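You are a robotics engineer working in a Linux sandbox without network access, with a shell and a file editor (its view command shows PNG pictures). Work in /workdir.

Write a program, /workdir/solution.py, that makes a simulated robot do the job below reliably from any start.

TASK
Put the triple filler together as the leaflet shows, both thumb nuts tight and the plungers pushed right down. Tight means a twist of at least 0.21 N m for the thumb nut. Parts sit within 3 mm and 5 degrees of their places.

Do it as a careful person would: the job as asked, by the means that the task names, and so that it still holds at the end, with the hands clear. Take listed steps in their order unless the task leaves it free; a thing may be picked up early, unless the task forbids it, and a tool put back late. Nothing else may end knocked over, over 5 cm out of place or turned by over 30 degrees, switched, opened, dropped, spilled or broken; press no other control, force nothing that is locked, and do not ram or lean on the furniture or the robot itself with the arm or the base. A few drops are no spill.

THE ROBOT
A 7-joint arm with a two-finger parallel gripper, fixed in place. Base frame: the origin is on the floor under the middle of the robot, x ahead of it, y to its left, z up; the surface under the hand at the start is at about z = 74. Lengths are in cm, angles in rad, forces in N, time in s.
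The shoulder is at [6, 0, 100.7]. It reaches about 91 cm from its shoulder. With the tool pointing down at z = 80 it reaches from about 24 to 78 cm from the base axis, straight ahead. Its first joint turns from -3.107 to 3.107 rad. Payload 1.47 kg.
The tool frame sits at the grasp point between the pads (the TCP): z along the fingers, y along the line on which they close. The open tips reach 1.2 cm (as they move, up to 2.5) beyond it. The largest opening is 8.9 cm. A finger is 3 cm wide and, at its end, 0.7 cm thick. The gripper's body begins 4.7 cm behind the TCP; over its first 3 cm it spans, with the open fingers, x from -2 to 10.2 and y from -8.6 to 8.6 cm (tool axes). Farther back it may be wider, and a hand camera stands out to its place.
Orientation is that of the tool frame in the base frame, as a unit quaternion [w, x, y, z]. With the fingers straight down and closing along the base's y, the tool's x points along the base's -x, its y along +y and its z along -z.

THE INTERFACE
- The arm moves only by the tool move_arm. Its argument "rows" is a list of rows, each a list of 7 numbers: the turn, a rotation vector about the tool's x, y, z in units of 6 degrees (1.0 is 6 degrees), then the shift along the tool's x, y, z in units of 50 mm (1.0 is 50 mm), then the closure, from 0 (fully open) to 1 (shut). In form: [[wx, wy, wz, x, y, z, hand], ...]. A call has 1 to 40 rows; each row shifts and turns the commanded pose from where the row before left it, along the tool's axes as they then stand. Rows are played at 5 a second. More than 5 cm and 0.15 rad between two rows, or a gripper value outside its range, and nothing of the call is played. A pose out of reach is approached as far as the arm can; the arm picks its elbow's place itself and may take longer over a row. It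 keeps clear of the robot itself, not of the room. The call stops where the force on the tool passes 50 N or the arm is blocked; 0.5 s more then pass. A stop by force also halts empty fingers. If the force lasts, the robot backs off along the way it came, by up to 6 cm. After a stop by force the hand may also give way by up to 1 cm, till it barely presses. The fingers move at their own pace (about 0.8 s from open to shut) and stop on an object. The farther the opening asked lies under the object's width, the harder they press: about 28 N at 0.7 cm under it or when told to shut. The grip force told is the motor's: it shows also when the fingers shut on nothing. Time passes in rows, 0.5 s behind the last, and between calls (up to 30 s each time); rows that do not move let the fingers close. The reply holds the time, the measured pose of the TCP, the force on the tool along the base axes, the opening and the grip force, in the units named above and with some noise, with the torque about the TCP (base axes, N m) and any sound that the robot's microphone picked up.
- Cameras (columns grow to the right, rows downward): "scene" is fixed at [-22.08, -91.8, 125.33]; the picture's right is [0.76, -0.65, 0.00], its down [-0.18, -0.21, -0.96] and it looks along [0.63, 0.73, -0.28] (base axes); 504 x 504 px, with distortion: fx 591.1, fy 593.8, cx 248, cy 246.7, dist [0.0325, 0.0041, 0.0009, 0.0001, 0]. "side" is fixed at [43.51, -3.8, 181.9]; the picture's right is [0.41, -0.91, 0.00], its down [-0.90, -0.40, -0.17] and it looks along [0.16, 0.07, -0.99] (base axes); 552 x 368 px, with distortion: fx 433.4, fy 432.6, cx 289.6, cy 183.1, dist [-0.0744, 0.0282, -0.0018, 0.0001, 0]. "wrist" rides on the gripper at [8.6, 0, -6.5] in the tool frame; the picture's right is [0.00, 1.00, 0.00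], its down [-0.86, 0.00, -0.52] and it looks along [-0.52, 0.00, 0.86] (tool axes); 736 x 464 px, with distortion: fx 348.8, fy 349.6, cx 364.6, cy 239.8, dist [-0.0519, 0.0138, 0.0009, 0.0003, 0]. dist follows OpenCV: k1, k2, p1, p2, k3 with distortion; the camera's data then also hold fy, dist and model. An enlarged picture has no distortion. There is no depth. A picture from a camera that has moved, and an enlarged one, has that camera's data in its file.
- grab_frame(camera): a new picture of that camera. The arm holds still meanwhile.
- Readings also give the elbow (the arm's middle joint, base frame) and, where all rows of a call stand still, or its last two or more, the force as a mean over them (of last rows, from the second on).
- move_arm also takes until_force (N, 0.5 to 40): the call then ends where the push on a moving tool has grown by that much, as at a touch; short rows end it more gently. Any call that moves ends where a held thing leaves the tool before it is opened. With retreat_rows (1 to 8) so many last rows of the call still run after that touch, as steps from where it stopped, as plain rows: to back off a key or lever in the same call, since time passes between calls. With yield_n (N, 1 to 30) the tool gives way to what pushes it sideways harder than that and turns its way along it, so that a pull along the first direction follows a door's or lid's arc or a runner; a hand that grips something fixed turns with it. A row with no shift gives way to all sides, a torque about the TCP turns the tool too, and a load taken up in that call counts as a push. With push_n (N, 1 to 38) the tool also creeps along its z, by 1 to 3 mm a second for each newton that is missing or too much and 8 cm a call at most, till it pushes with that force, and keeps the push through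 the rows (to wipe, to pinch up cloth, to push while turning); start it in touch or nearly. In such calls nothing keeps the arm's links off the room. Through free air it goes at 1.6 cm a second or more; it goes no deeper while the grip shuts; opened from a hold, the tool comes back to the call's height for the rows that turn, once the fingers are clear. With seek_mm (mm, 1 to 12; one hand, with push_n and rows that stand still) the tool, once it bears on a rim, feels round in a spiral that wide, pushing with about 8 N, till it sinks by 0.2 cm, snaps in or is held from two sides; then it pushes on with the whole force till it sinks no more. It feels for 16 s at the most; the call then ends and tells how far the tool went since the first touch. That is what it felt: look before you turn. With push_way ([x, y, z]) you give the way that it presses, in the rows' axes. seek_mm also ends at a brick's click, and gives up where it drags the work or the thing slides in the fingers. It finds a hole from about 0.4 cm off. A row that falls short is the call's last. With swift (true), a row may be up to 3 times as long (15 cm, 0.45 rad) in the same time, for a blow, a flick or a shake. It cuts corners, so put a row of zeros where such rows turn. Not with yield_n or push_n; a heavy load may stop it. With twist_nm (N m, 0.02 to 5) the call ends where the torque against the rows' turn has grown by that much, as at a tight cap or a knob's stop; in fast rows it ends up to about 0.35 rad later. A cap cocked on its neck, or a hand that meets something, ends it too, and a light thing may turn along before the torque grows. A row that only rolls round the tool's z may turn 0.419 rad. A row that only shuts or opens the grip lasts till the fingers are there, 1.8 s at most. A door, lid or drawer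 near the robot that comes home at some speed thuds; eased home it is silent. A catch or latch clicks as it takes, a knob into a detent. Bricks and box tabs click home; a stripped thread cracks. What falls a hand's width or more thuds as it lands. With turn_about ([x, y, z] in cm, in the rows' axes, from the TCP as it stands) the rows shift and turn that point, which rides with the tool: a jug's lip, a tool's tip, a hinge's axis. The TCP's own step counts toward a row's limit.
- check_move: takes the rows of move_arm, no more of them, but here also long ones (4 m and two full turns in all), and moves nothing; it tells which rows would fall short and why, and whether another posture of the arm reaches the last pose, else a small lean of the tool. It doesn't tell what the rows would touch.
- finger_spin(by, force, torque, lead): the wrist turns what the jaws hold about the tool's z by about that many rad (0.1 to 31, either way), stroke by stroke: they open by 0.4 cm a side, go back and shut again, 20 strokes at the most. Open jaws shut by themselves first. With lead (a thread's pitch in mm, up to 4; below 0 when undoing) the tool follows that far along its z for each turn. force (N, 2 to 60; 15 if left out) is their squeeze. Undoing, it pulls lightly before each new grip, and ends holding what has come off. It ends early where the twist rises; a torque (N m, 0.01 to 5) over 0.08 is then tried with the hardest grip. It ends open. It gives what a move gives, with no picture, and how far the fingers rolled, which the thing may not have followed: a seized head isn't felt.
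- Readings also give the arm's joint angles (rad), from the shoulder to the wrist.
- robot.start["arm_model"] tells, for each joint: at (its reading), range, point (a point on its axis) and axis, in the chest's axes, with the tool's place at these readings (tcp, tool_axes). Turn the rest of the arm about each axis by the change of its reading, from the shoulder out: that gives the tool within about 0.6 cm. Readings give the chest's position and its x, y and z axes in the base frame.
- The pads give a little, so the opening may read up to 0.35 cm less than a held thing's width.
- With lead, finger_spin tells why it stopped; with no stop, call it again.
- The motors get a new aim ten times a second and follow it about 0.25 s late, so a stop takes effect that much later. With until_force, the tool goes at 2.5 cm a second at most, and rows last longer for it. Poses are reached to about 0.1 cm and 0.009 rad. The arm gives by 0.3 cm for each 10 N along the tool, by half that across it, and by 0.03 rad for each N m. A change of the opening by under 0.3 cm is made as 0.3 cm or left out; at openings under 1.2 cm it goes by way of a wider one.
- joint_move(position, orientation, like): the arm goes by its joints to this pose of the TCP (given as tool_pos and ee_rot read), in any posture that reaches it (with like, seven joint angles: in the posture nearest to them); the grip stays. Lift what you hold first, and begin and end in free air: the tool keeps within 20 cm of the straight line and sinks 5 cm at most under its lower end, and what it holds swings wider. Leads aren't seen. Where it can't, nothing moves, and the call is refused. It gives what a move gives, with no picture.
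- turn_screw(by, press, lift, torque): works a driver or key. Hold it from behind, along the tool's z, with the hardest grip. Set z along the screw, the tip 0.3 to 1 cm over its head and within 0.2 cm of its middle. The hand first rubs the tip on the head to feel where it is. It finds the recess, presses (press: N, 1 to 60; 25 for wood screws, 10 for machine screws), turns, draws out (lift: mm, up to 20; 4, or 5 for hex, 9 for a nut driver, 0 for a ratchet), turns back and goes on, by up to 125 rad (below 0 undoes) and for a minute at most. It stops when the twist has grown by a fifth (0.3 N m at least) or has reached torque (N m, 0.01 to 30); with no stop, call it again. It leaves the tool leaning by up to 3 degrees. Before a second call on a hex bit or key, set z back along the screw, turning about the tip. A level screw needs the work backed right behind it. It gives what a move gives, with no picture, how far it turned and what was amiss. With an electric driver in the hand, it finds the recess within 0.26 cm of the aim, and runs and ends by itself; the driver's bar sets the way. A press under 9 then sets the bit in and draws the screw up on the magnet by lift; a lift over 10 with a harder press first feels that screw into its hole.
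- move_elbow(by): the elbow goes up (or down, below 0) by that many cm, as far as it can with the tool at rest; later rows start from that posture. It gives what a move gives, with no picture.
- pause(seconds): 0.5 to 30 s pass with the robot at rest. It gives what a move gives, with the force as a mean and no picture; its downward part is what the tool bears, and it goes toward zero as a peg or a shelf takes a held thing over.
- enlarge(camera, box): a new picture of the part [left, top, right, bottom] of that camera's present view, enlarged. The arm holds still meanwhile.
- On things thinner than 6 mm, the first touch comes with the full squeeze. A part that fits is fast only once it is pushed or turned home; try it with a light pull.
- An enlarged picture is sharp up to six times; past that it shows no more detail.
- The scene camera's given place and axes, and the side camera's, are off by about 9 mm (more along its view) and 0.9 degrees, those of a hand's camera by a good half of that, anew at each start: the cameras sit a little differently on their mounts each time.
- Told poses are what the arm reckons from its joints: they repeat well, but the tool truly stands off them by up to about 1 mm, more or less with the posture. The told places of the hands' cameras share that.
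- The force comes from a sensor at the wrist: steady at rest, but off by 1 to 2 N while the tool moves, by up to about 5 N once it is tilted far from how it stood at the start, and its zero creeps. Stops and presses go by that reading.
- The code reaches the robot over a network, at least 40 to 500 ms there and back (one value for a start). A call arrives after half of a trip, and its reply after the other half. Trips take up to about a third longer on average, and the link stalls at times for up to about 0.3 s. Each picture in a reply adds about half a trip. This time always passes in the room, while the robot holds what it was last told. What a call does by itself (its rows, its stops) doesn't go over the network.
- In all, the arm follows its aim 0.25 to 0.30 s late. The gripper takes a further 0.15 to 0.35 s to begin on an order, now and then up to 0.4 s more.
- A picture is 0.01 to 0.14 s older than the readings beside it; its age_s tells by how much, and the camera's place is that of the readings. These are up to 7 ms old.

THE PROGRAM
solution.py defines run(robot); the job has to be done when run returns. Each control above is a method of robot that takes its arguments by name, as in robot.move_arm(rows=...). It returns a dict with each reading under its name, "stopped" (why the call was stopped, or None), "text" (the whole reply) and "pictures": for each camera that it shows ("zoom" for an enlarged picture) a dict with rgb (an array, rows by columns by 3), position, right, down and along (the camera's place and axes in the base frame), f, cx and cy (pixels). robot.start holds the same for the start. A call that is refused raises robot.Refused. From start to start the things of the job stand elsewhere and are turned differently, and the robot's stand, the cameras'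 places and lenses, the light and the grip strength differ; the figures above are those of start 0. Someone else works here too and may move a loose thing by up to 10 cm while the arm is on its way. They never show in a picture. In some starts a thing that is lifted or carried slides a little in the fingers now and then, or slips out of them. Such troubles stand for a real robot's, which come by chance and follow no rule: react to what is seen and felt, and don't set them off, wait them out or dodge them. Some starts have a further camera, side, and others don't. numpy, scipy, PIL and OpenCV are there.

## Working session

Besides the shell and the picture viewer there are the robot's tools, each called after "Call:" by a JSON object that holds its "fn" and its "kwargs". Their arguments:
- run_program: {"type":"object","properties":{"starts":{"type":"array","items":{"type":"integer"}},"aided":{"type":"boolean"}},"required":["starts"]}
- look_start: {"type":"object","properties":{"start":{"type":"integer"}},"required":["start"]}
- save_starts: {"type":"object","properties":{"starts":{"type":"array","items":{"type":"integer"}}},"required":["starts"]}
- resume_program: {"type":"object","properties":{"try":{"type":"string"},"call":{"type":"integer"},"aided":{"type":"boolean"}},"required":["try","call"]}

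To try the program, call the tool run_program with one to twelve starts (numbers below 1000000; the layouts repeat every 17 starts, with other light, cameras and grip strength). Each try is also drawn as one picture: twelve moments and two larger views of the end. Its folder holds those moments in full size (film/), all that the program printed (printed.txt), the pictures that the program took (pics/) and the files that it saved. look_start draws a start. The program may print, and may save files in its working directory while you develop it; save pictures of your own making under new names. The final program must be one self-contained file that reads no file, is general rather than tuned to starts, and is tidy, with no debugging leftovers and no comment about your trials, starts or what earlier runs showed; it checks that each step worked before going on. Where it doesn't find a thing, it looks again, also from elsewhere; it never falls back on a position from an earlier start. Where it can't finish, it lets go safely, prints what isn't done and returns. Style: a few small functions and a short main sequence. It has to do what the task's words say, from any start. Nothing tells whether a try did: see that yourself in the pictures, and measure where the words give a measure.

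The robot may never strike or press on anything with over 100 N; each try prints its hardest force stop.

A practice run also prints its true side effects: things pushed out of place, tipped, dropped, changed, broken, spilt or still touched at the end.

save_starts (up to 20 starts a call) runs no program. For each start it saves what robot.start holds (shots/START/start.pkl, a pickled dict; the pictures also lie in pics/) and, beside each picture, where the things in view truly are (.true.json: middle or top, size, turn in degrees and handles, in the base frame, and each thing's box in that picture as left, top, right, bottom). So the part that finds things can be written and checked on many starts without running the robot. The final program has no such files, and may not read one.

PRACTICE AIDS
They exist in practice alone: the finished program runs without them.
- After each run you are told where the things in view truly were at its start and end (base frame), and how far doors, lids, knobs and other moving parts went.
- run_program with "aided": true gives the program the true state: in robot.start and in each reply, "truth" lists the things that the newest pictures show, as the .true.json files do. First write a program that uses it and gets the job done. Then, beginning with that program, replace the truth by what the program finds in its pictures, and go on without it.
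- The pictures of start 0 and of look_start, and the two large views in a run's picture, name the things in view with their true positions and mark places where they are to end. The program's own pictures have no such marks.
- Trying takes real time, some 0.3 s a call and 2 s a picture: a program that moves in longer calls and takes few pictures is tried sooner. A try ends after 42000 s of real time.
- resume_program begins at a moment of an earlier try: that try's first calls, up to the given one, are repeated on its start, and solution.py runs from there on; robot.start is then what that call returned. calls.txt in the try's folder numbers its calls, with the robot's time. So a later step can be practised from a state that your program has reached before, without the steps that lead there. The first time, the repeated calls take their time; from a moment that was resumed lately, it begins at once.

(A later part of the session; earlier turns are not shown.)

```bash
cd /workdir && ls -la . src dev && cat src/a_shapes.py
```

```text
.:
total 40
drwxr-xr-x  8 agent agent 4096 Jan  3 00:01 .
drwxr-xr-x 22 root  root  4096 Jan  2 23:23 ..
drwxr-xr-x  2 agent agent 4096 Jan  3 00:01 dev
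drwxr-xr-x  2 agent agent 4096 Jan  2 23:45 pics
drwxr-xr-x 15 agent agent 4096 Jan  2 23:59 runs
drwxr-xr-x 19 agent agent 4096 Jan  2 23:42 shots
-rw-r--r--  1 agent agent 5444 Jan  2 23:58 solution.py
drwxr-xr-x  2 agent agent 4096 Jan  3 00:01 src
drwxr-xr-x  3 agent agent 4096 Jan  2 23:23 start0

dev:
total 36
drwxr-xr-x 2 agent agent 4096 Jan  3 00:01 .
drwxr-xr-x 8 agent agent 4096 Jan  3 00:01 ..
-rw-r--r-- 1 agent agent 4655 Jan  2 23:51 base0.py
-rw-r--r-- 1 agent agent  176 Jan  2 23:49 m6.npy
-rw-r--r-- 1 agent agent 1114 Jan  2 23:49 ortho.py
-rw-r--r-- 1 agent agent 1716 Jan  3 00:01 plantest.py
-rw-r--r-- 1 agent agent  915 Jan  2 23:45 sheet.py
-rw-r--r-- 1 agent agent 2121 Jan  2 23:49 siftcal.py

src:
total 40
drwxr-xr-x 2 agent agent  4096 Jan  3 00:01 .
drwxr-xr-x 8 agent agent  4096 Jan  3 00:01 ..
-rw-r--r-- 1 agent agent 10430 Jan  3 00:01 a_shapes.py
-rw-r--r-- 1 agent agent  8319 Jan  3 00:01 b_arm.py
-rw-r--r-- 1 agent agent  6389 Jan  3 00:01 d_plan.py
"""Assembles the triple filler: nozzles, barrels, clamp plate, thumb nuts, plungers.

Things are found by matching the outlines of their shapes to pictures of the wrist camera.
Lengths are in cm, angles in degrees (joints in rad), and poses are 4 x 4 matrices.
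"""
from dataclasses import dataclass
from functools import cached_property
from itertools import product

import cv2
import numpy as np
from numpy.linalg import inv, norm
from scipy.ndimage import map_coordinates
from scipy.spatial.transform import Rotation

UP = np.array([0.0, 0.0, 1.0])
TABLE = 74.0


class Setback(Exception):
    """A step went wrong and may be tried again."""


# ---------------------------------------------------------------- poses

def pose_of(place=(0, 0, 0), turn=(0, 0, 0)):
    pose = np.eye(4)
    pose[:3, :3] = cv2.Rodrigues(np.radians(np.asarray(turn, float)))[0]
    pose[:3, 3] = place
    return pose


def shift(x=0.0, y=0.0, z=0.0):
    return pose_of(place=(x, y, z))


def turn(x=0.0, y=0.0, z=0.0):
    return pose_of(turn=(x, y, z))


def turn_of(pose):
    return Rotation.from_matrix(pose[:3, :3]).as_rotvec(degrees=True)


def apply(pose, points):
    return np.asarray(points) @ pose[:3, :3].T + pose[:3, 3]


def unit(vectors):
    return vectors / (norm(vectors, axis=-1, keepdims=True) + 1e-9)


def angle(a, b):
    return np.degrees(np.arccos(np.clip(a @ b, -1, 1)))


def wrap(degrees):
    return (degrees + 180) % 360 - 180


def spaced(start, end, gap):
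    return np.linspace(start, end, int(np.ceil(norm(np.subtract(end, start)) / gap)) + 1)


# ---------------------------------------------------------------- shapes

def circle(radius, gap):
    """Outward and tangent directions round a level circle, about gap apart."""
    a = np.linspace(0, 2 * np.pi, max(10, int(2 * np.pi * radius / gap)), endpoint=False)
    return np.c_[np.cos(a), np.sin(a), 0 * a], np.c_[-np.sin(a), np.cos(a), 0 * a]


def straight(start, end, gap):
    """A straight edge. Edges are rows of point, tangent, and 1 for a thin dark line or else 0."""
    points = spaced(start, end, gap)
    points = (points[1:] + points[:-1]) / 2
    return np.c_[points, np.tile([*unit(np.subtract(end, start)), 0], (len(points), 1))]


class Round:
    """A turned piece; its profile of (radius, height) runs anticlockwise round the material."""

    def __init__(self, profile, x=0.0, rings=(), clear=False):
        self.profile, self.at = np.array(profile, float), np.array([x, 0, 0.0])
        self.rings, self.clear = rings, clear
        self.sides = list(zip(self.profile, np.roll(self.profile, -1, axis=0)))
        self.normals = unit(np.array([(b[1] - a[1], a[0] - b[0]) for a, b in self.sides]))
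        section = cv2.fillPoly(np.zeros((800, 110), np.uint8), [np.int32(self.profile * 50 + (0, 5))], 1)
        self.section = cv2.erode(section, np.ones((5, 5))) > 0

    def hides(self, points):
        local = points - self.at
        column = np.minimum(np.hypot(local[..., 0], local[..., 1]) * 50, 109).astype(int)
        row = np.clip(local[..., 2] * 50 + 5, 0, 799).astype(int)
        return self.section[row, column] & (not self.clear)

    def surface(self, gap):
        return np.vstack([self.at + r * circle(r, gap)[0] + z * UP
                          for a, b in self.sides for r, z in spaced(a, b, gap)[1:]])

    def edges(self, eye, gap):
        eye = eye - self.at
        found = [*self.rims(eye, gap), *self.flanks(eye, gap)]
        for r, z in self.rings:
            outward, tangent = circle(r, gap)
            found.append(np.c_[r * outward + z * UP, tangent, np.ones(len(tangent))])
        return np.vstack(found) + [*self.at, 0, 0, 0, 0]

    def rims(self, eye, gap):
        """Sharp outer corners all round, and blunt ones where they form the outline."""
        for (r, z), before, after in zip(self.profile, np.roll(self.normals, 1, axis=0), self.normals):
            if r > 0 and before[0] * after[1] > before[1] * after[0]:
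                outward, tangent = circle(r, gap)
                sight = np.c_[outward @ eye - r, np.full(len(outward), eye[2] - z)]
                shows = ((sight @ before) * (sight @ after) < 0) | (before @ after < 0.5)
                yield np.c_[r * outward + z * UP, tangent, np.zeros(len(tangent))][shows]

    def flanks(self, eye, gap):
        """The lines along which the view grazes the sides."""
        for (a, b), normal in zip(self.sides, self.normals):
            if normal[0] > 0.5 and b[1] - a[1] > 0.25:
                cosine = (a[0] - normal[1] / normal[0] * (eye[2] - a[1])) / (norm(eye[:2]) + 1e-6)
                for side in (-1, 1) if abs(cosine) < 1 else ():
                    bearing = np.arctan2(eye[1], eye[0]) + side * np.arccos(cosine)
                    outward = np.array([np.cos(bearing), np.sin(bearing), 0])
                    seen_gap = gap * norm(eye) / norm(eye[:2])
                    yield straight(a[0] * outward + a[1] * UP, b[0] * outward + b[1] * UP, seen_gap)


class Block:
    """A box with upright holes of (x, y, radius)."""

    def __init__(self, length, width, bottom, top, holes=(), x=0.0):
        self.low = np.array([x - length / 2, -width / 2, bottom])
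        self.high = np.array([x + length / 2, width / 2, top])
        self.holes = holes

    def undrilled(self, points):
        solid = np.ones(points.shape[:-1], bool)
        for x, y, radius in self.holes:
            solid &= np.hypot(points[..., 0] - x, points[..., 1] - y) > radius + 0.04
        return solid

    def hides(self, points):
        within = ((points > self.low + 0.04) & (points < self.high - 0.04)).all(axis=-1)
        within[within] = self.undrilled(points[within])
        return within

    def surface(self, gap):
        grid = np.array(list(product(*(spaced(a, b, gap) for a, b in zip(self.low, self.high)))))
        return grid[((grid == self.low) | (grid == self.high)).any(axis=1) & self.undrilled(grid)]

    def edges(self, eye, gap):
        corners = np.array(list(product(*zip(self.low, self.high))))
        found = [straight(corners[i], corners[i | bit], gap) for i in range(8) for bit in (1, 2, 4) if not i & bit]
        for (x, y, radius), z in product(self.holes, (self.low[2], self.high[2])):
            outward, tangent = circle(radius, gap / 2)
            found.append(np.c_[radius * outward + (x, y, z), tangent, np.zeros(len(tangent))])
        return np.vstack(found)


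@dataclass(eq=False)
class Kind:
    """A kind of thing. Its origin is the middle of its foot as it stands the right way up."""
    name: str
    pieces: list
    rests: tuple = (0,)         # leans at which it can lie on a level top
    grips: tuple = ()           # (height, width) where the pads may hold it, the best first
    reversible: bool = False    # both ends are alike
    max_lean: float = 0         # of the hand while it puts the part in

    @cached_property
    def is_round(self):
        return isinstance(self.pieces[0], Round)

    @cached_property
    def surface(self):
        return np.vstack([piece.surface(0.45) for piece in self.pieces])

    @cached_property
    def height(self):
        return self.surface[:, 2].max()

    @cached_property
    def radius(self):
        return norm(self.surface - self.height / 2 * UP, axis=1).max()

    def hides(self, points, eye):
        """Which points (own frame) the material hides from the eye."""
        rays = unit(eye - points)
        nearest = ((self.height / 2 * UP - points) * rays).sum(axis=1, keepdims=True)
        steps = np.maximum(nearest - self.radius, 0.15) + np.arange(0, min(2 * self.radius, 22), 0.25)
        samples = points[:, None] + rays[:, None] * steps[..., None]
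        return np.any([piece.hides(samples).any(axis=1) for piece in self.pieces], axis=0)

    def outline(self, eye, gap):
        """The edges that show from the eye, all in its own frame."""
        edges = np.vstack([piece.edges(eye, gap) for piece in self.pieces])
        return edges[~self.hides(edges[:, :3], eye)]


HOLES, POSTS = (-5.0, 0.0, 5.0), (-9.7, 9.7)
BASE_TOP, SHELF_TOP, STUD_TOP = 1.0, 5.4, 14.1
POST = [(0, 1), (.85, 1), (.85, 4.7), (.7, 4.7), (.7, 11.7), (.4, 11.7), (.4, 14.0), (.3, STUD_TOP), (0, STUD_TOP)]

STAND = Kind('stand', [Block(24, 11, 0, BASE_TOP), Block(22.4, 5.2, 4.6, SHELF_TOP, [(x, 0, 1.27) for x in HOLES]),
                       *(Round(POST, x) for x in POSTS)])
RACK = Kind('rack', [Block(18, 13, 0, 3.4, [(x, y, 1.36) for x in (-6, 0, 6) for y in (-3.5, 3.5)])])
PLATE_REST = Kind('plate rest', [Block(14, 3, 0, .4), *(Block(1.2, 6, 0, 1.6, x=x) for x in (-7.5, 7.5))])
LEAFLET = Kind('leaflet', [Block(.2, 42, 0, 30)], rests=(28,))
NOZZLE = Kind('nozzle', [Round([(.29, 0), (.4, 0), (1.2, 2.2), (1.2, 2.6), (1.8, 2.6), (1.8, 2.9), (1.35, 2.9),
                                (1.35, 3.8), (1.18, 4.1), (1.03, 4.1), (1.03, 2.2)])],
              rests=(0, 62, 117, 180), grips=((2.75, 3.6),), max_lean=50)
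BARREL = Kind('barrel', [Round([(1.4, 0), (1.8, 0), (1.8, 6), (1.4, 6)], clear=True,
                               rings=[(1.81, z) for z in (1.5, 3, 4.5)])],
              rests=(0, 90), grips=((3.6, 3.6),), reversible=True, max_lean=50)
PLATE = Kind('clamp plate', [Block(22.4, 4.4, 0, .6, [(x, 0, 1.45) for x in HOLES] + [(x, 0, .47) for x in POSTS])],
             grips=((0.1, 4.4), (1.15, 4.4)), reversible=True, max_lean=40)
NUT = Kind('thumb nut', [Round([(.43, 0), (1.37, 0), (1.37, 1.5), (.43, 1.5)])],
           rests=(0, 90), grips=((1.35, 2.75), (.75, 2.75)), reversible=True)
PLUNGER = Kind('plunger', [Round([(0, 0), (1.35, 0), (1.35, 1.4), (.5, 1.4), (.5, 7), (1.15, 7), (1.3, 7.15),
                                  (1.3, 8.2), (1.24, 8.34), (1.1, 8.4), (0, 8.4)])],
               rests=(0, 90, 180), grips=((7.6, 2.6), (.7, 2.7)), max_lean=20)


@dataclass(eq=False)
class Thing:
    kind: Kind
    pose: np.ndarray

    @property
    def middle(self):
        return apply(self.pose, self.kind.height / 2 * UP)

    @property
    def surface(self):
        return apply(self.pose, self.kind.surface)

    @property
    def lean(self):
        return angle(self.pose[:3, 2], UP)


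def resting(kind, x, y, z, heading=0.0, lean=0.0):
    """A thing that lies on a level top at height z, with its middle over x, y."""
    pose = turn(z=heading) @ turn(y=lean) @ shift(z=-kind.height / 2)
    return Thing(kind, shift(x, y, z - (kind.surface @ pose[2, :3]).min() - pose[2, 3]) @ pose)
```

```bash
cd /workdir && cat src/b_arm.py
```

```text
# ---------------------------------------------------------------- the arm

WIDEST = 8.9
SHOULDER = np.array([6.0, 0.0, 100.7])
LONGEST_STRETCH = 64.2          # from the shoulder to the wrist, a little under a straight arm's


def fingertip(width):
    """How far the tips reach beyond the TCP; they swing forward as they close."""
    return np.sqrt(5.5 ** 2 - (width / 2 - 0.9) ** 2) - 3.0


def hand_boxes(width):
    """The hand's half at y > 0 as (low, high) corners in tool axes; all but the fingers are padded."""
    y, tip = width / 2, fingertip(width)
    return np.array([
        [(-1.6, y, tip - 4.4), (1.6, y + 0.7, tip)],                    # pad
        [(-0.8, y, tip - 4.4), (0.8, y + 1.4, tip - 1.1)],              # finger
        [(-1.6, y, -4.7), (1.6, y + 2.0, tip - 4.0)],                   # knuckle
        [(-0.9, y, -9.2), (0.9, min(y + 5.2, 8.9), tip - 5.0)],         # link
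        [(-3.0, -5.6, -8.0), (3.0, 5.6, -4.4)],                         # palm
        [(-4.4, -5.6, -30.0), (4.4, 5.6, -8.0)],                        # body
        [(-6.0, -2.5, -12.8), (0.0, 2.5, -7.9)],                        # cable box
        [(0.0, -1.0, -13.6), (9.0, 1.0, -8.6)],                         # camera stalk
        [(6.8, -1.9, -10.8), (11.5, 1.9, -6.0)]])                       # camera


def hand_at(place, heading, lean=0.0):
    """The hand with its camera toward heading, and its fingers leaning that way from straight down."""
    return shift(*place) @ turn(z=heading) @ turn(y=-lean) @ turn(x=180)


def bearing(place):
    return np.degrees(np.arctan2(place[1] - SHOULDER[1], place[0] - SHOULDER[0]))


def to_terms(pose):
    """A tool pose as place, lean (a level rotation vector) and twist away from the outward direction."""
    lean = unit(np.array([pose[1, 2], -pose[0, 2], 0])) * angle(pose[:3, 2], -UP)
    upright = pose_of(turn=-lean) @ pose
    heading = np.degrees(np.arctan2(upright[1, 0], upright[0, 0]))
    return np.array([*pose[:3, 3], *lean[:2], wrap(heading - bearing(pose[:3, 3]))])


def from_terms(terms):
    return pose_of(terms[:3], (*terms[3:5], 0)) @ hand_at((0, 0, 0), terms[5] + bearing(terms))


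def between(start, end, step):
    """Poses after start up to end; the twist never passes the stop of the last joint."""
    a, b = to_terms(start), to_terms(end)
    swing = norm(b[3:5] - a[3:5]) + abs(b[5] - a[5]) + abs(bearing(b) - bearing(a))
    count = int(max(norm(b[:3] - a[:3]) / step, swing / 7)) + 1
    return [from_terms(terms) for terms in np.linspace(a, b, count + 1)[1:]]


def stretch(pose):
    """The distance from the shoulder to the wrist that a tool pose needs."""
    span = pose[:3, 3] - 24.7 * pose[:3, 2] - SHOULDER
    along = span @ pose[:3, 2]
    return np.hypot(along, norm(span - along * pose[:3, 2]) - 7.6)


def drawn_in(pose):
    """The pose, shifted toward the robot as far as is needed to reach it."""
    for _ in range(30):
        if stretch(pose) > LONGEST_STRETCH:
            pose = shift(*unit((SHOULDER - pose[:3, 3])[:2])) @ pose
    return pose


class Arm:
    def __init__(self, robot):
        self.robot = robot
        self.model = {key: np.array(value, float) for key, value in robot.start['arm_model'].items()}
        self.chest = shift(*robot.start['chest position'])
        self.closure = 0.0
        self.read(robot.start)
        self.aim = self.pose        # the commanded pose, from which rows go on

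    def read(self, reply):
        self.pose = shift(*reply['tool_pos'])
        self.pose[:3, :3] = Rotation.from_quat(np.roll(reply['ee_rot'], -1)).as_matrix()
        self.width, self.joints = reply['gripper_width'], np.array(reply['joint angles'])
        self.force = np.array(reply['contact_force'])
        return reply

    def linkage(self, joints):
        """The tool pose, and a point and the direction of each joint's axis."""
        chain, points, axes = self.chest, [], []
        for point, axis, by in zip(self.model['point'], self.model['axis'], joints - self.model['at']):
            points.append(apply(chain, point))
            axes.append(chain[:3, :3] @ axis)
            link = pose_of(turn=np.degrees(by) * axis)
            link[:3, 3] = point - link[:3, :3] @ point
            chain = chain @ link
        tool = shift(*self.model['tcp'])
        tool[:3, :3] = self.model['tool_axes'].T
        return chain @ tool, np.array(points), np.array(axes)

    def posture(self, pose):
        """Joint angles for a tool pose with the elbow up, or None."""
        terms = to_terms(pose)
        joints = np.array([np.radians(bearing(terms)), 0.4, 0, 1.7, 0, 0.9, -np.radians(terms[5])])
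        for _ in range(40):
            tool, points, axes = self.linkage(joints)
            error = np.r_[(pose - tool)[:3, 3] / 30, np.radians(turn_of(pose @ inv(tool)))]
            if norm(error) < 0.005:
                return joints
            jacobian = np.c_[np.cross(axes, tool[:3, 3] - points) / 30, axes].T * [1, 1, 0.3, 1, 1, 1, 1]
            step = jacobian.T @ np.linalg.solve(jacobian @ jacobian.T + 0.002 * np.eye(6), error)
            joints = joints + step * [1, 1, 0.3, 1, 1, 1, 1] / max(1, 2 * norm(step))
            joints = np.clip(joints, self.model['range'][:, 0] + 0.15, self.model['range'][:, 1] - 0.15)
        return None

    def forearm(self, joints):
        """Points along the forearm from the wrist back."""
        _, points, axes = self.linkage(joints)
        return points[4] - np.outer([0, 7, 14], axes[4])

    def play(self, poses, **limits):
        """Runs through the poses and tells whether a touch stopped it."""
        for first in range(0, len(poses), 40):
            part = poses[first:first + 40]
            steps = [inv(a) @ b for a, b in zip([self.aim, *part], part)]
            rows = [np.r_[turn_of(step) / 6, step[:3, 3] / 5, self.closure].tolist() for step in steps]
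            stopped = self.read(self.robot.move_arm(rows=rows, **limits))['stopped']
            self.settle(part[-1])
            if stopped and 'as was asked' not in stopped:
                raise Setback(stopped)
            if stopped:
                return True
        return False

    def settle(self, wanted):
        """Reckons the commanded pose anew from where the tool was sent and where it is."""
        miss = inv(wanted) @ self.pose
        share = 1.0 if norm(miss[:3, 3]) > 0.25 or norm(turn_of(miss)) > 1 else 0.4
        self.aim = wanted @ pose_of(share * miss[:3, 3], share * turn_of(miss))

    def go(self, *poses, step=3.0, within=0.25):
        """Moves through free air by way of the poses, and makes up for a miss at the last."""
        self.play([pose for a, b in zip([self.aim, *poses], poses) for pose in between(a, b, step)])
        for _ in range(3):
            if norm((self.pose - poses[-1])[:3, 3]) > within:
                self.play(between(self.aim, poses[-1], 1.0))
        if norm((self.pose - poses[-1])[:3, 3]) > 0.4:
            raise Setback('the arm fell short of a pose')

    def lower(self, by, force, step=0.5):
        """Goes straight down till it meets the force, and tells how far it stayed short."""
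        end = self.pose[2, 3] - by
        self.play(between(self.aim, shift(z=end - self.aim[2, 3]) @ self.aim, step), until_force=force)
        return self.pose[2, 3] - end

    def lift(self, by, step=1.0):
        self.play(between(self.aim, shift(z=by) @ self.aim, step))

    def press(self, force, **options):
        """Pushes straight down with a force."""
        way = (-UP @ self.pose[:3, :3]).tolist()
        self.play([self.aim] * 6, push_n=force, push_way=way, **options)

    def jump(self, pose):
        """Goes to a pose high over the table by the joints, which also brings the elbow back up."""
        joints = self.posture(pose)
        if joints is None:
            raise Setback('a place to look from is out of reach')
        orientation = np.roll(Rotation.from_matrix(pose[:3, :3]).as_quat(), 1)
        self.read(self.robot.joint_move(position=pose[:3, 3].tolist(), orientation=orientation.tolist(),
                                        like=joints.tolist()))
        self.settle(pose)

    def jaws(self, width):
        self.closure = float(np.clip(1 - width / WIDEST, 0, 1))
        self.read(self.robot.move_arm(rows=[[0.0] * 6 + [self.closure]]))
```

```bash
cd /workdir && cat src/d_plan.py dev/plantest.py
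```

```text
# ---------------------------------------------------------------- planning

PLAY = 1.5                      # the jaws open by this much more than a part's width
HOVER = 1.5                     # a part or the fingertips wait this far over what they go down on


def clearance(pose, width, obstacles, held=None):
    """The least gap (3 cm at most) that the hand, and a thing in its frame, leave to the obstacle points."""
    local = apply(inv(pose), obstacles[obstacles[:, 2] > pose[2, 3] - (16 if held else 9)])
    local = local[(abs(local[:, 0]) < 15) & (abs(local[:, 1]) < 12)]
    boxes = [(np.c_[local[:, 0], abs(local[:, 1]), local[:, 2]][local[:, 2] < high[2] + 3], low, high)
             for low, high in hand_boxes(width)]
    if held:
        boxes.append((apply(inv(held.pose), local), held.kind.surface.min(axis=0), held.kind.surface.max(axis=0)))
    return min(norm(points - np.clip(points, low, high), axis=1).min(initial=3.0) for points, low, high in boxes)


def headroom(pose, width):
    """The height of the hand's lowest point over the table."""
    slope = np.array([pose[2, 0], -abs(pose[2, 1]), pose[2, 2]])
    return (hand_boxes(width) * slope).min(axis=1).sum(axis=1).min() + pose[2, 3] - TABLE


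def awkwardness(pose):
    terms = to_terms(pose)
    return (norm(terms[3:5]) / 35) ** 2 + (terms[5] / 120) ** 2 + (terms[5] / 145) ** 8


def access(arm, pose, width, obstacles, rise):
    """The cost of working at a pose and going up and down over it; infinite where that can't be done."""
    column = [shift(z=z) @ pose for z in np.linspace(0, rise, 4)]
    if headroom(pose, width) < 0.12 or max(map(stretch, column)) > LONGEST_STRETCH:
        return np.inf
    near = obstacles[norm(obstacles[:, :2] - pose[:2, 3], axis=1) < 32]
    gap = min(clearance(column[0], width, near), *(clearance(step, width + PLAY, near) for step in column))
    joints = arm.posture(pose) if gap > 0.1 else None
    if joints is None:
        return np.inf
    for point in arm.forearm(joints):
        if point[2] < TABLE + 8 or norm(obstacles - point, axis=1).min() < 8:
            return np.inf
    return awkwardness(pose) + 0.6 / gap + max(0, stretch(pose) - LONGEST_STRETCH + 1.5)


def cheapest(options, cost):
    """Of (lowest possible cost, option) pairs, the one with the least real cost: (cost, result)."""
    best = (np.inf, None)
    for bound, option in sorted(options, key=lambda pair: pair[0]):
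        if bound > best[0] - 0.3:
            break
        best = min(best, cost(option), key=lambda pair: pair[0])
    return best


def route(start, goal, width, obstacles, held=None):
    """The corners of the lowest clear way up, across and down to the goal."""
    ends = [min(clearance(pose, width, obstacles, held), 1.0) * 0.7 for pose in (start, goal)]
    for height in np.arange(max(start[2, 3], goal[2, 3]), TABLE + 45, 2.0):
        corners = [start, *(drawn_in(shift(z=height - pose[2, 3]) @ pose) for pose in (start, goal)), goal]
        legs = ((corners[1], corners[2], 1.5), (corners[0], corners[1], ends[0]), (corners[2], corners[3], ends[1]))
        if all(clearance(pose, width, obstacles, held) >= gap and headroom(pose, width) >= gap
               and stretch(pose) < LONGEST_STRETCH + 0.3 for a, b, gap in legs for pose in between(a, b, 1.5)):
            return corners[1:]
    raise Setback('no clear way for the hand')


@dataclass(eq=False)
class Grasp:
    tool: np.ndarray            # the tool's pose as it takes the part
    held: Thing                 # the part in the tool's frame
    width: float
    cost: float

    @property
    def lean(self):
        return angle(self.held.pose[:3, 2], -UP)


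def grasps(part):
    """All the ways in which the pads can lie on two sides of the part, with the hand coming from above."""
    kind, axis = part.kind, part.pose[:3, 2]
    pose = part.pose
    if kind.is_round:
        heading = np.degrees(np.arctan2(axis[1], axis[0])) if 5 < part.lean < 175 else bearing(part.middle)
        side = unit(np.cross(turn(z=heading)[:3, 1], axis))
        pose = np.r_[np.c_[side, np.cross(axis, side), axis, pose[:3, 3]], [[0, 0, 0, 1]]]
    ends = [pose, pose @ shift(z=kind.height) @ turn(y=180)] if kind.reversible else [pose]
    for end, spin, lean in product(ends, range(0, 360, 15 if kind.is_round else 180), range(-170, 181, 10)):
        attitude = hand_at((0, 0, 0), spin, lean)
        if (end @ attitude)[2, 2] > -0.49 or abs((end @ attitude)[2, 1]) > 0.4 or (kind.reversible and end[2, 2] < -0.3):
            continue
        off_middle = 0.7 * np.sign(lean) * (abs(lean) <= kind.max_lean + 20)
        for rank, (height, width) in enumerate(kind.grips):
            hold = shift(z=height) @ attitude @ shift(off_middle, 0, 1.0 - fingertip(width))
            yield Grasp(end @ hold, Thing(kind, inv(hold)), width, rank + 10 * (end @ hold)[2, 1] ** 2)


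def rise_for(part, tool, width):
    """How far the hand must go up from a part till the fingertips are well over it."""
    return max(3.5, part.surface[:, 2].max() - TABLE - headroom(tool, width) + HOVER)


def plan_transfer(arm, part, obstacles, goals_for):
    """The best grasp of the part and the pose to bring it to, out of goals_for(grasp): (extra cost, pose) pairs."""
    known = {}

    def setting_down(grasp):
        key = np.round(grasp.held.pose[:3, 2:], 2).round(1).__add__(0.0).tobytes() if part.kind.is_round else grasp

        def cost(option):
            extra, goal = option
            tool = goal @ inv(grasp.held.pose)
            return extra + access(arm, tool, grasp.width, obstacles, 6.0), tool

        if key not in known:
            known[key] = cheapest([(extra + awkwardness(goal @ inv(grasp.held.pose)), (extra, goal))
                                   for extra, goal in goals_for(grasp)], cost)
        return known[key]

    def total(grasp):
        putting, tool = setting_down(grasp)
        if tool is None:
            return np.inf, None
        taking = access(arm, grasp.tool, grasp.width, obstacles, rise_for(part, grasp.tool, grasp.width))
        return grasp.cost + taking + putting, (grasp, tool @ grasp.held.pose)

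    usable = [grasp for grasp in grasps(part)
              if stretch(grasp.tool) < LONGEST_STRETCH and headroom(grasp.tool, grasp.width) > 0.12]
    return cheapest([(grasp.cost + awkwardness(grasp.tool), grasp) for grasp in usable], total)[1]


import pickle,json,time,types
exec(''.join(open(f'src/{n}.py').read() for n in ('a_shapes','b_arm','d_plan')))
NAMES={'filler stand':STAND,'filler nozzle':NOZZLE,'filler barrel':BARREL,'filler plunger':PLUNGER,'clamp plate':PLATE,'thumb nut':NUT,'filler rack':RACK,'plate rest':PLATE_REST,'leaflet':LEAFLET}
def from_truth(t):
    k=NAMES[t['name']]; x,y,_=t['centre']
    if k is LEAFLET: return Thing(k,shift(x,y,74)@turn(z=t['yaw']+90)@shift(-9.55)@turn(y=28))
    return resting(k,x,y,t['foot_top_z'][0],t['yaw'],t['tilt'])
if __name__=='__main__':
  for s in range(17):
    d=pickle.load(open(f'shots/{s}/start.pkl','rb')); T={}
    for c in d['pictures']:
        for t in json.load(open(f'shots/{s}/pics/000_{c}.true.json'))['things']:
            if t['name'] in NAMES: T[(t['name'],tuple(t['centre']))]=from_truth(t)
    T=list(T.values()); arm=Arm(types.SimpleNamespace(start=d)); stand=[t for t in T if t.kind is STAND][0]
    out=[]; t0=time.time()
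    for kind,xs,z in ((NOZZLE,HOLES,2.8+1.4),(BARREL,HOLES,5.7),(PLATE,(0,),11.7),(NUT,POSTS,12.3),(PLUNGER,HOLES,6.9)):
        for x,part in zip(xs,sorted([t for t in T if t.kind is kind],key=lambda t:-norm(t.middle[:2]))):
            obst=np.vstack([t.surface for t in T if t is not part]); seat=stand.pose@shift(x,0,z)
            r=plan_transfer(arm,part,obst,lambda g:[(0,seat@turn(z=a)) for a in range(0,360,15 if kind.is_round else 180)] if g.lean<=kind.max_lean+1 else [])
            out.append(kind.name[-5:]+(':%d/%d>%d'%(round(r[0].lean),to_terms(r[0].tool)[5],to_terms(r[1]@inv(r[0].held.pose))[5]) if r else ':NONE'))
            part.pose=seat@shift(z=-1.4*(kind is NOZZLE))
    print(s,'%.0fs'%(time.time()-t0),' '.join(out),flush=True)
```

```bash
cd /workdir && cat dev/base0.py dev/sheet.py && cat start0/pics/000_wrist.json; ls shots/0 shots/0/pics; cat shots/0/pics/000_side.true.json | head -c 3000
```

```text
import numpy as np, pickle, time
from scipy.spatial.transform import Rotation as Rot
def unit(v):
    v=np.asarray(v,float); return v/np.linalg.norm(v)
def down(yaw=0.,tilt=0.):
    """yaw: heading of tool -x; tilt: fingers lean toward heading"""
    return Rot.from_euler('ZY',[yaw,np.pi-tilt]).as_matrix()
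class Arm:
    def __init__(s,robot):
        s.r=robot; s.grip=0.; s.note(robot.start); s.log=[]
    def note(s,rep):
        s.last=rep; s.p=np.array(rep['tool_pos'],float); s.R=Rot.from_quat(rep['ee_rot'],scalar_first=True).as_matrix(); return rep
    def rows(s,p,R,step=4.,turn=.14,p0=None,R0=None):
        p0=s.p if p0 is None else p0; R0=s.R if R0 is None else R0
        w=Rot.from_matrix(R0.T@R).as_rotvec(); d=np.array(p,float)-p0
        n=int(max(1,np.ceil(np.linalg.norm(d)/step),np.ceil(np.linalg.norm(w)/turn)))
        out=[]
        for i in range(n):
            Ri=R0@Rot.from_rotvec(w*i/n).as_matrix()
            out.append([*map(float,np.degrees(w/n)/6),*map(float,Ri.T@d/n/5),float(s.grip)])
        return out
    def go(s,p,R=None,step=4.,**k):
        R=s.R if R is None else R
        rep=s.note(s.r.move_arm(rows=s.rows(p,R,step),**k))
        print('go',np.round(p,2),'err',np.round(s.p-p,2),np.round(np.degrees(Rot.from_matrix(R.T@s.R).as_rotvec()),2),rep['stopped'],rep['contact_force'],rep['gripper_width'],rep['joint angles'],rep['time'])
        return rep
    def jaw(s,w):
        s.grip=float(np.clip(1-w/8.9,0,1))
        return s.note(s.r.move_arm(rows=[[0,0,0,0,0,0,s.grip]]))
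    def keep(s,pic,tag):
        pic=dict(pic); pic['tool']=(s.p.copy(),s.R.copy()); pic['tag']=tag; pic['width']=s.last['gripper_width']; pic['q']=s.last['joint angles']; s.log.append(pic); return pic
    def shot(s,cam='wrist',tag=''):
        return s.keep(s.r.grab_frame(camera=cam)['pictures'][cam],tag)
    def zoom(s,c,cam,p,half,tag=''):
        d=np.array(p)-c['position']; z=d@c['along']
        u,v=c['cx']+c['f']*(d@c['right'])/z, c['cy']+c['f']*(d@c['down'])/z
        h=half*c['f']/z; H,W=c['rgb'].shape[:2]
        box=[int(max(0,u-h)),int(max(0,v-h)),int(min(W,u+h)),int(min(H,v+h))]
        return s.keep(s.r.enlarge(camera=cam,box=box)['pictures']['zoom'],tag)
    def save(s,name='log.pkl'):
        pickle.dump(s.log,open(name,'wb'))
CAM=np.array([8.6,0,-6.5]); LOOK=np.array([-.5165,0,.8563])
def view(target,yaw,tilt,dist):
    R=down(yaw,tilt); return np.array(target)-R@(LOOK*dist+CAM),R
def aim(yaw=0.,tilt=0.):
    """tool x heads along yaw; fingers lean by tilt toward it"""
    return Rot.from_euler('ZYX',[yaw,-tilt,np.pi]).as_matrix()
def quat(R): return [float(x) for x in Rot.from_matrix(R).as_quat(scalar_first=True)]
class Arm2(Arm):
    def __init__(s,robot):
        Arm.__init__(s,robot); s.sync(); s.T={}
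    def sync(s): s.cp,s.cR=s.p.copy(),s.R.copy()
    def say(s,tag):
        r=s.last; extra=[l for l in r['text'].split('\n') if l.split(':')[0] not in ('time','tool_pos','ee_rot','contact_force','ft_torque','gripper_width','grasp_force','joint angles','elbow','chest position','chest axes',"joints allow a turn about the tool's z of")]
        print(tag,r['time'],s.p,'F',r['contact_force'],'T',r['ft_torque'],'w',r['gripper_width'],r['grasp_force'],r['stopped'],extra)
    def go(s,p,R=None,step=4.,tag='go',**k):
        R=s.cR if R is None else R
        rep=s.note(s.r.move_arm(rows=s.rows(p,R,step,p0=s.cp,R0=s.cR),**k))
        s.say(tag+' %s'%np.round(s.p-p,2))
        if rep['stopped']: s.sync()
        else: s.cp,s.cR=np.array(p,float),R
        return rep
    def jm(s,p,R,like=[0,0,0,1.7,0,1.4,0]):
        s.note(s.r.joint_move(position=list(map(float,p)),orientation=quat(R),like=like)); s.cp,s.cR=np.array(p,float),R; s.say('jm')
    def dz(s,d,**k): return s.go(s.cp+[0,0,d],**k)
    def jaw(s,w):
        Arm.jaw(s,w); s.say('jaw %g'%w)
    def push(s,n=3,**k):
        s.note(s.r.move_arm(rows=[[0]*6+[s.grip]]*n,**k)); s.say('push %s'%k); s.sync()
    def wz(s,p,half,tag=''):
        d=s.R.T@(np.array(p)-s.p)-CAM; z=d@LOOK
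        u=364.6+349*d[1]/z; v=239.8+349*(d@[-.8563,0,-.5165])/z; h=half*349/z
        box=[max(0,u-h),max(0,v-h),min(736,u+h),min(464,v+h)]
        r=s.r.enlarge(camera='wrist',box=list(map(float,box))); c=s.keep(r['pictures']['zoom'],tag); c['truth']=r.get('truth'); return c
    def truth(s,name=None,near=None,cam='side'):
        r=s.r.grab_frame(camera=cam); T=[t for t in r['truth'] if name is None or name in t['name']]
        if near is not None: T=sorted(T,key=lambda t:np.linalg.norm(np.array(t['centre'])-near))[:1]
        for t in T: print('   TRUE',t['name'],t['centre'],t['yaw'],t['tilt'],t['foot_top_z'])
        return T
import pickle,cv2,numpy as np,sys
def sheet(ims,out,cols=3,size=None,tags=None):
    H=max(i.shape[0] for i in ims); W=max(i.shape[1] for i in ims)
    L=[]
    for k,r in enumerate(ims):
        im=np.zeros((H,W,3),np.uint8); im[:r.shape[0],:r.shape[1]]=r[:,:,::-1]
        if size: im=cv2.resize(im,None,fx=size,fy=size,interpolation=cv2.INTER_AREA)
        if tags: cv2.putText(im,str(tags[k]),(5,20),0,0.6,(0,0,255),2)
        L.append(im)
    L+=[L[0]*0]*((-len(L))%cols)
    cv2.imwrite(out,np.vstack([np.hstack(L[i:i+cols]) for i in range(0,len(L),cols)]))
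if __name__=='__main__':
    z=pickle.load(open(sys.argv[1],'rb'))
    idx=list(range(len(z)))
    idx=eval('idx['+sys.argv[2]+']') if ':' in sys.argv[2] else eval('['+sys.argv[2]+']')
    sheet([z[i]['rgb'] for i in idx],sys.argv[5] if len(sys.argv)>5 else 'pics/z.png',int(sys.argv[3]),float(sys.argv[4]),[f"{i} {z[i].get('tag','')}" for i in idx])
{"position": [29.31, 37.69, 112.73], "right": [0.0002, 1.0, 0.0003], "down": [0.8562, -0.0004, 0.5165], "along": [0.5165, 0.0001, -0.8562], "f": 348.8, "cx": 364.6, "cy": 239.8, "fy": 349.6, "dist": [-0.0519, 0.0138, 0.0009, 0.0003, 0], "model": "radial", "age_s": 0.026}shots/0:
pics
start.pkl

shots/0/pics:
000_scene.json
000_scene.png
000_scene.true.json
000_side.json
000_side.png
000_side.true.json
000_wrist.json
000_wrist.png
000_wrist.true.json
{"time_s": 0.0, "things": [{"name": "filler stand", "centre": [51.6, 6.0, 81.1], "size": [24.0, 11.0, 14.1], "yaw": -87.0, "tilt": 0, "foot_top_z": [74.0, 88.1], "box": [216, 177, 322, 253]}, {"name": "filler nozzle", "centre": [65.9, -0.4, 76.0], "size": [3.6, 3.6, 4.1], "yaw": 108.0, "tilt": 0, "foot_top_z": [74.0, 78.1], "box": [309, 165, 324, 180]}, {"name": "filler barrel", "centre": [55.5, -12.1, 77.0], "size": [3.6, 3.6, 6.0], "yaw": -31.0, "tilt": 0, "foot_top_z": [74.0, 80.0], "box": [335, 221, 353, 237]}, {"name": "filler plunger", "centre": [55.5, 37.6, 78.2], "size": [2.7, 2.7, 8.4], "yaw": -165.0, "tilt": 0, "foot_top_z": [74.0, 82.4], "box": [149, 139, 169, 157]}, {"name": "filler nozzle", "centre": [78.1, 21.9, 76.0], "size": [3.6, 3.6, 4.1], "yaw": -96.0, "tilt": 0, "foot_top_z": [74.0, 78.1], "box": [248, 89, 262, 102]}, {"name": "filler barrel", "centre": [62.4, -7.9, 77.0], "size": [3.6, 3.6, 6.0], "yaw": 117.0, "tilt": 0, "foot_top_z": [74.0, 80.0], "box": [330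, 187, 348, 206]}, {"name": "filler plunger", "centre": [53.1, 23.6, 78.2], "size": [2.7, 2.7, 8.4], "yaw": -132.0, "tilt": 0, "foot_top_z": [74.0, 82.4], "box": [197, 170, 214, 187]}, {"name": "filler nozzle", "centre": [66.3, 12.4, 76.0], "size": [3.6, 3.6, 4.1], "yaw": 133.0, "tilt": 0, "foot_top_z": [74.0, 78.1], "box": [262, 144, 277, 158]}, {"name": "filler barrel", "centre": [71.7, -11.6, 77.0], "size": [3.6, 3.6, 6.0], "yaw": -2.0, "tilt": 0, "foot_top_z": [74.0, 80.0], "box": [358, 159, 376, 179]}, {"name": "filler plunger", "centre": [69.2, 23.4, 78.8], "size": [2.7, 2.7, 8.4], "yaw": -94.0, "tilt": 0, "foot_top_z": [74.6, 83.0], "box": [226, 110, 241, 128]}, {"name": "clamp plate", "centre": [71.1, -27.3, 75.9], "size": [22.4, 4.4, 0.6], "yaw": -89.0, "tilt": 0, "foot_top_z": [75.6, 76.2], "box": [378, 172, 468, 222]}, {"name": "thumb nut", "centre": [77.5, 12.6, 74.7], "size": [2.8, 2.8, 1.5], "yaw": 142.0, "tilt": 0, "foot_top_z": [74.0, 75.5], "box": [282, 108, 293, 119]}, {"name": "thumb nut", "centre": [78.1, 5.2, 74.7], "size": [2.8, 2.8, 1.5], "yaw": -44.0, "tilt": 0, "foot_top_z": [74.0, 75.5], "box": [309, 117, 319, 129]}, {"name": "filler rack", "centre": [66.2, 29.7, 75.7], "size": [18.0, 13.0, 3.4], "yaw": -94.0, "tilt": 0, "foot_top_z": [74.0, 77.4], "box": [165, 86, 252, 165]}]}
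```

View /workdir/start0/pics/000_scene.png

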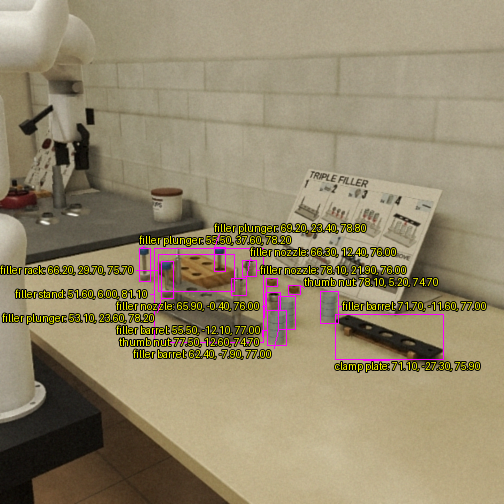

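```bash
cd /workdir && python3 dev/sheet.py runs/006_start0/log.pkl 0:6 2 0.9 pics/z.png; cat solution.py | tail -30
```

```text
    def push(s,n=3,**k):
        s.note(s.r.move_arm(rows=[[0]*6+[s.grip]]*n,**k)); s.say('push %s'%k); s.sync()
    def wz(s,p,half,tag=''):
        d=s.R.T@(np.array(p)-s.p)-CAM; z=d@LOOK
        u=364.6+349*d[1]/z; v=239.8+349*(d@[-.8563,0,-.5165])/z; h=half*349/z
        box=[max(0,u-h),max(0,v-h),min(736,u+h),min(464,v+h)]
        r=s.r.enlarge(camera='wrist',box=list(map(float,box))); c=s.keep(r['pictures']['zoom'],tag); c['truth']=r.get('truth'); return c
    def truth(s,name=None,near=None,cam='side'):
        r=s.r.grab_frame(camera=cam); T=[t for t in r['truth'] if name is None or name in t['name']]
        if near is not None: T=sorted(T,key=lambda t:np.linalg.norm(np.array(t['centre'])-near))[:1]
        for t in T: print('   TRUE',t['name'],t['centre'],t['yaw'],t['tilt'],t['foot_top_z'])
        return T
def run(robot):
    a=Arm2(robot); A=np.array
    T={}
    def full(tag):
        a.note(robot.pause(seconds=.5))
        r=robot.enlarge(camera='wrist',box=[0,0,736,464]); c=a.keep(r['pictures']['zoom'],tag); c['truth']=r['truth']
        for t in r['truth']: T[t['name']]=t
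    def eye(e,yaw,tilt):
        R=aim(yaw,tilt); p=A(e)-R@CAM
        az=np.arctan2(p[1],p[0]-6)
        a.jm(p,R,[float(az),0,0,1.7,0,1.2,float(az-yaw)])
    for e in ([60,28,118],[64,0,118],[60,-28,118]):
        eye(e,0,.6); full('survey')
    S=A(T['filler stand']['centre'][:2]+[79])
    az=np.arctan2(S[1],S[0]-6)
    for yaw,tilt,d in ((0,.55,30),(-1.5,0,30),(1.5,0,30),(0,-.1,30)):
        R=aim(az+yaw,tilt); eye(S-d*R@LOOK,az+yaw,tilt); a.note(robot.pause(seconds=.5)); a.wz(S,11,'stand')
    a.save()
```

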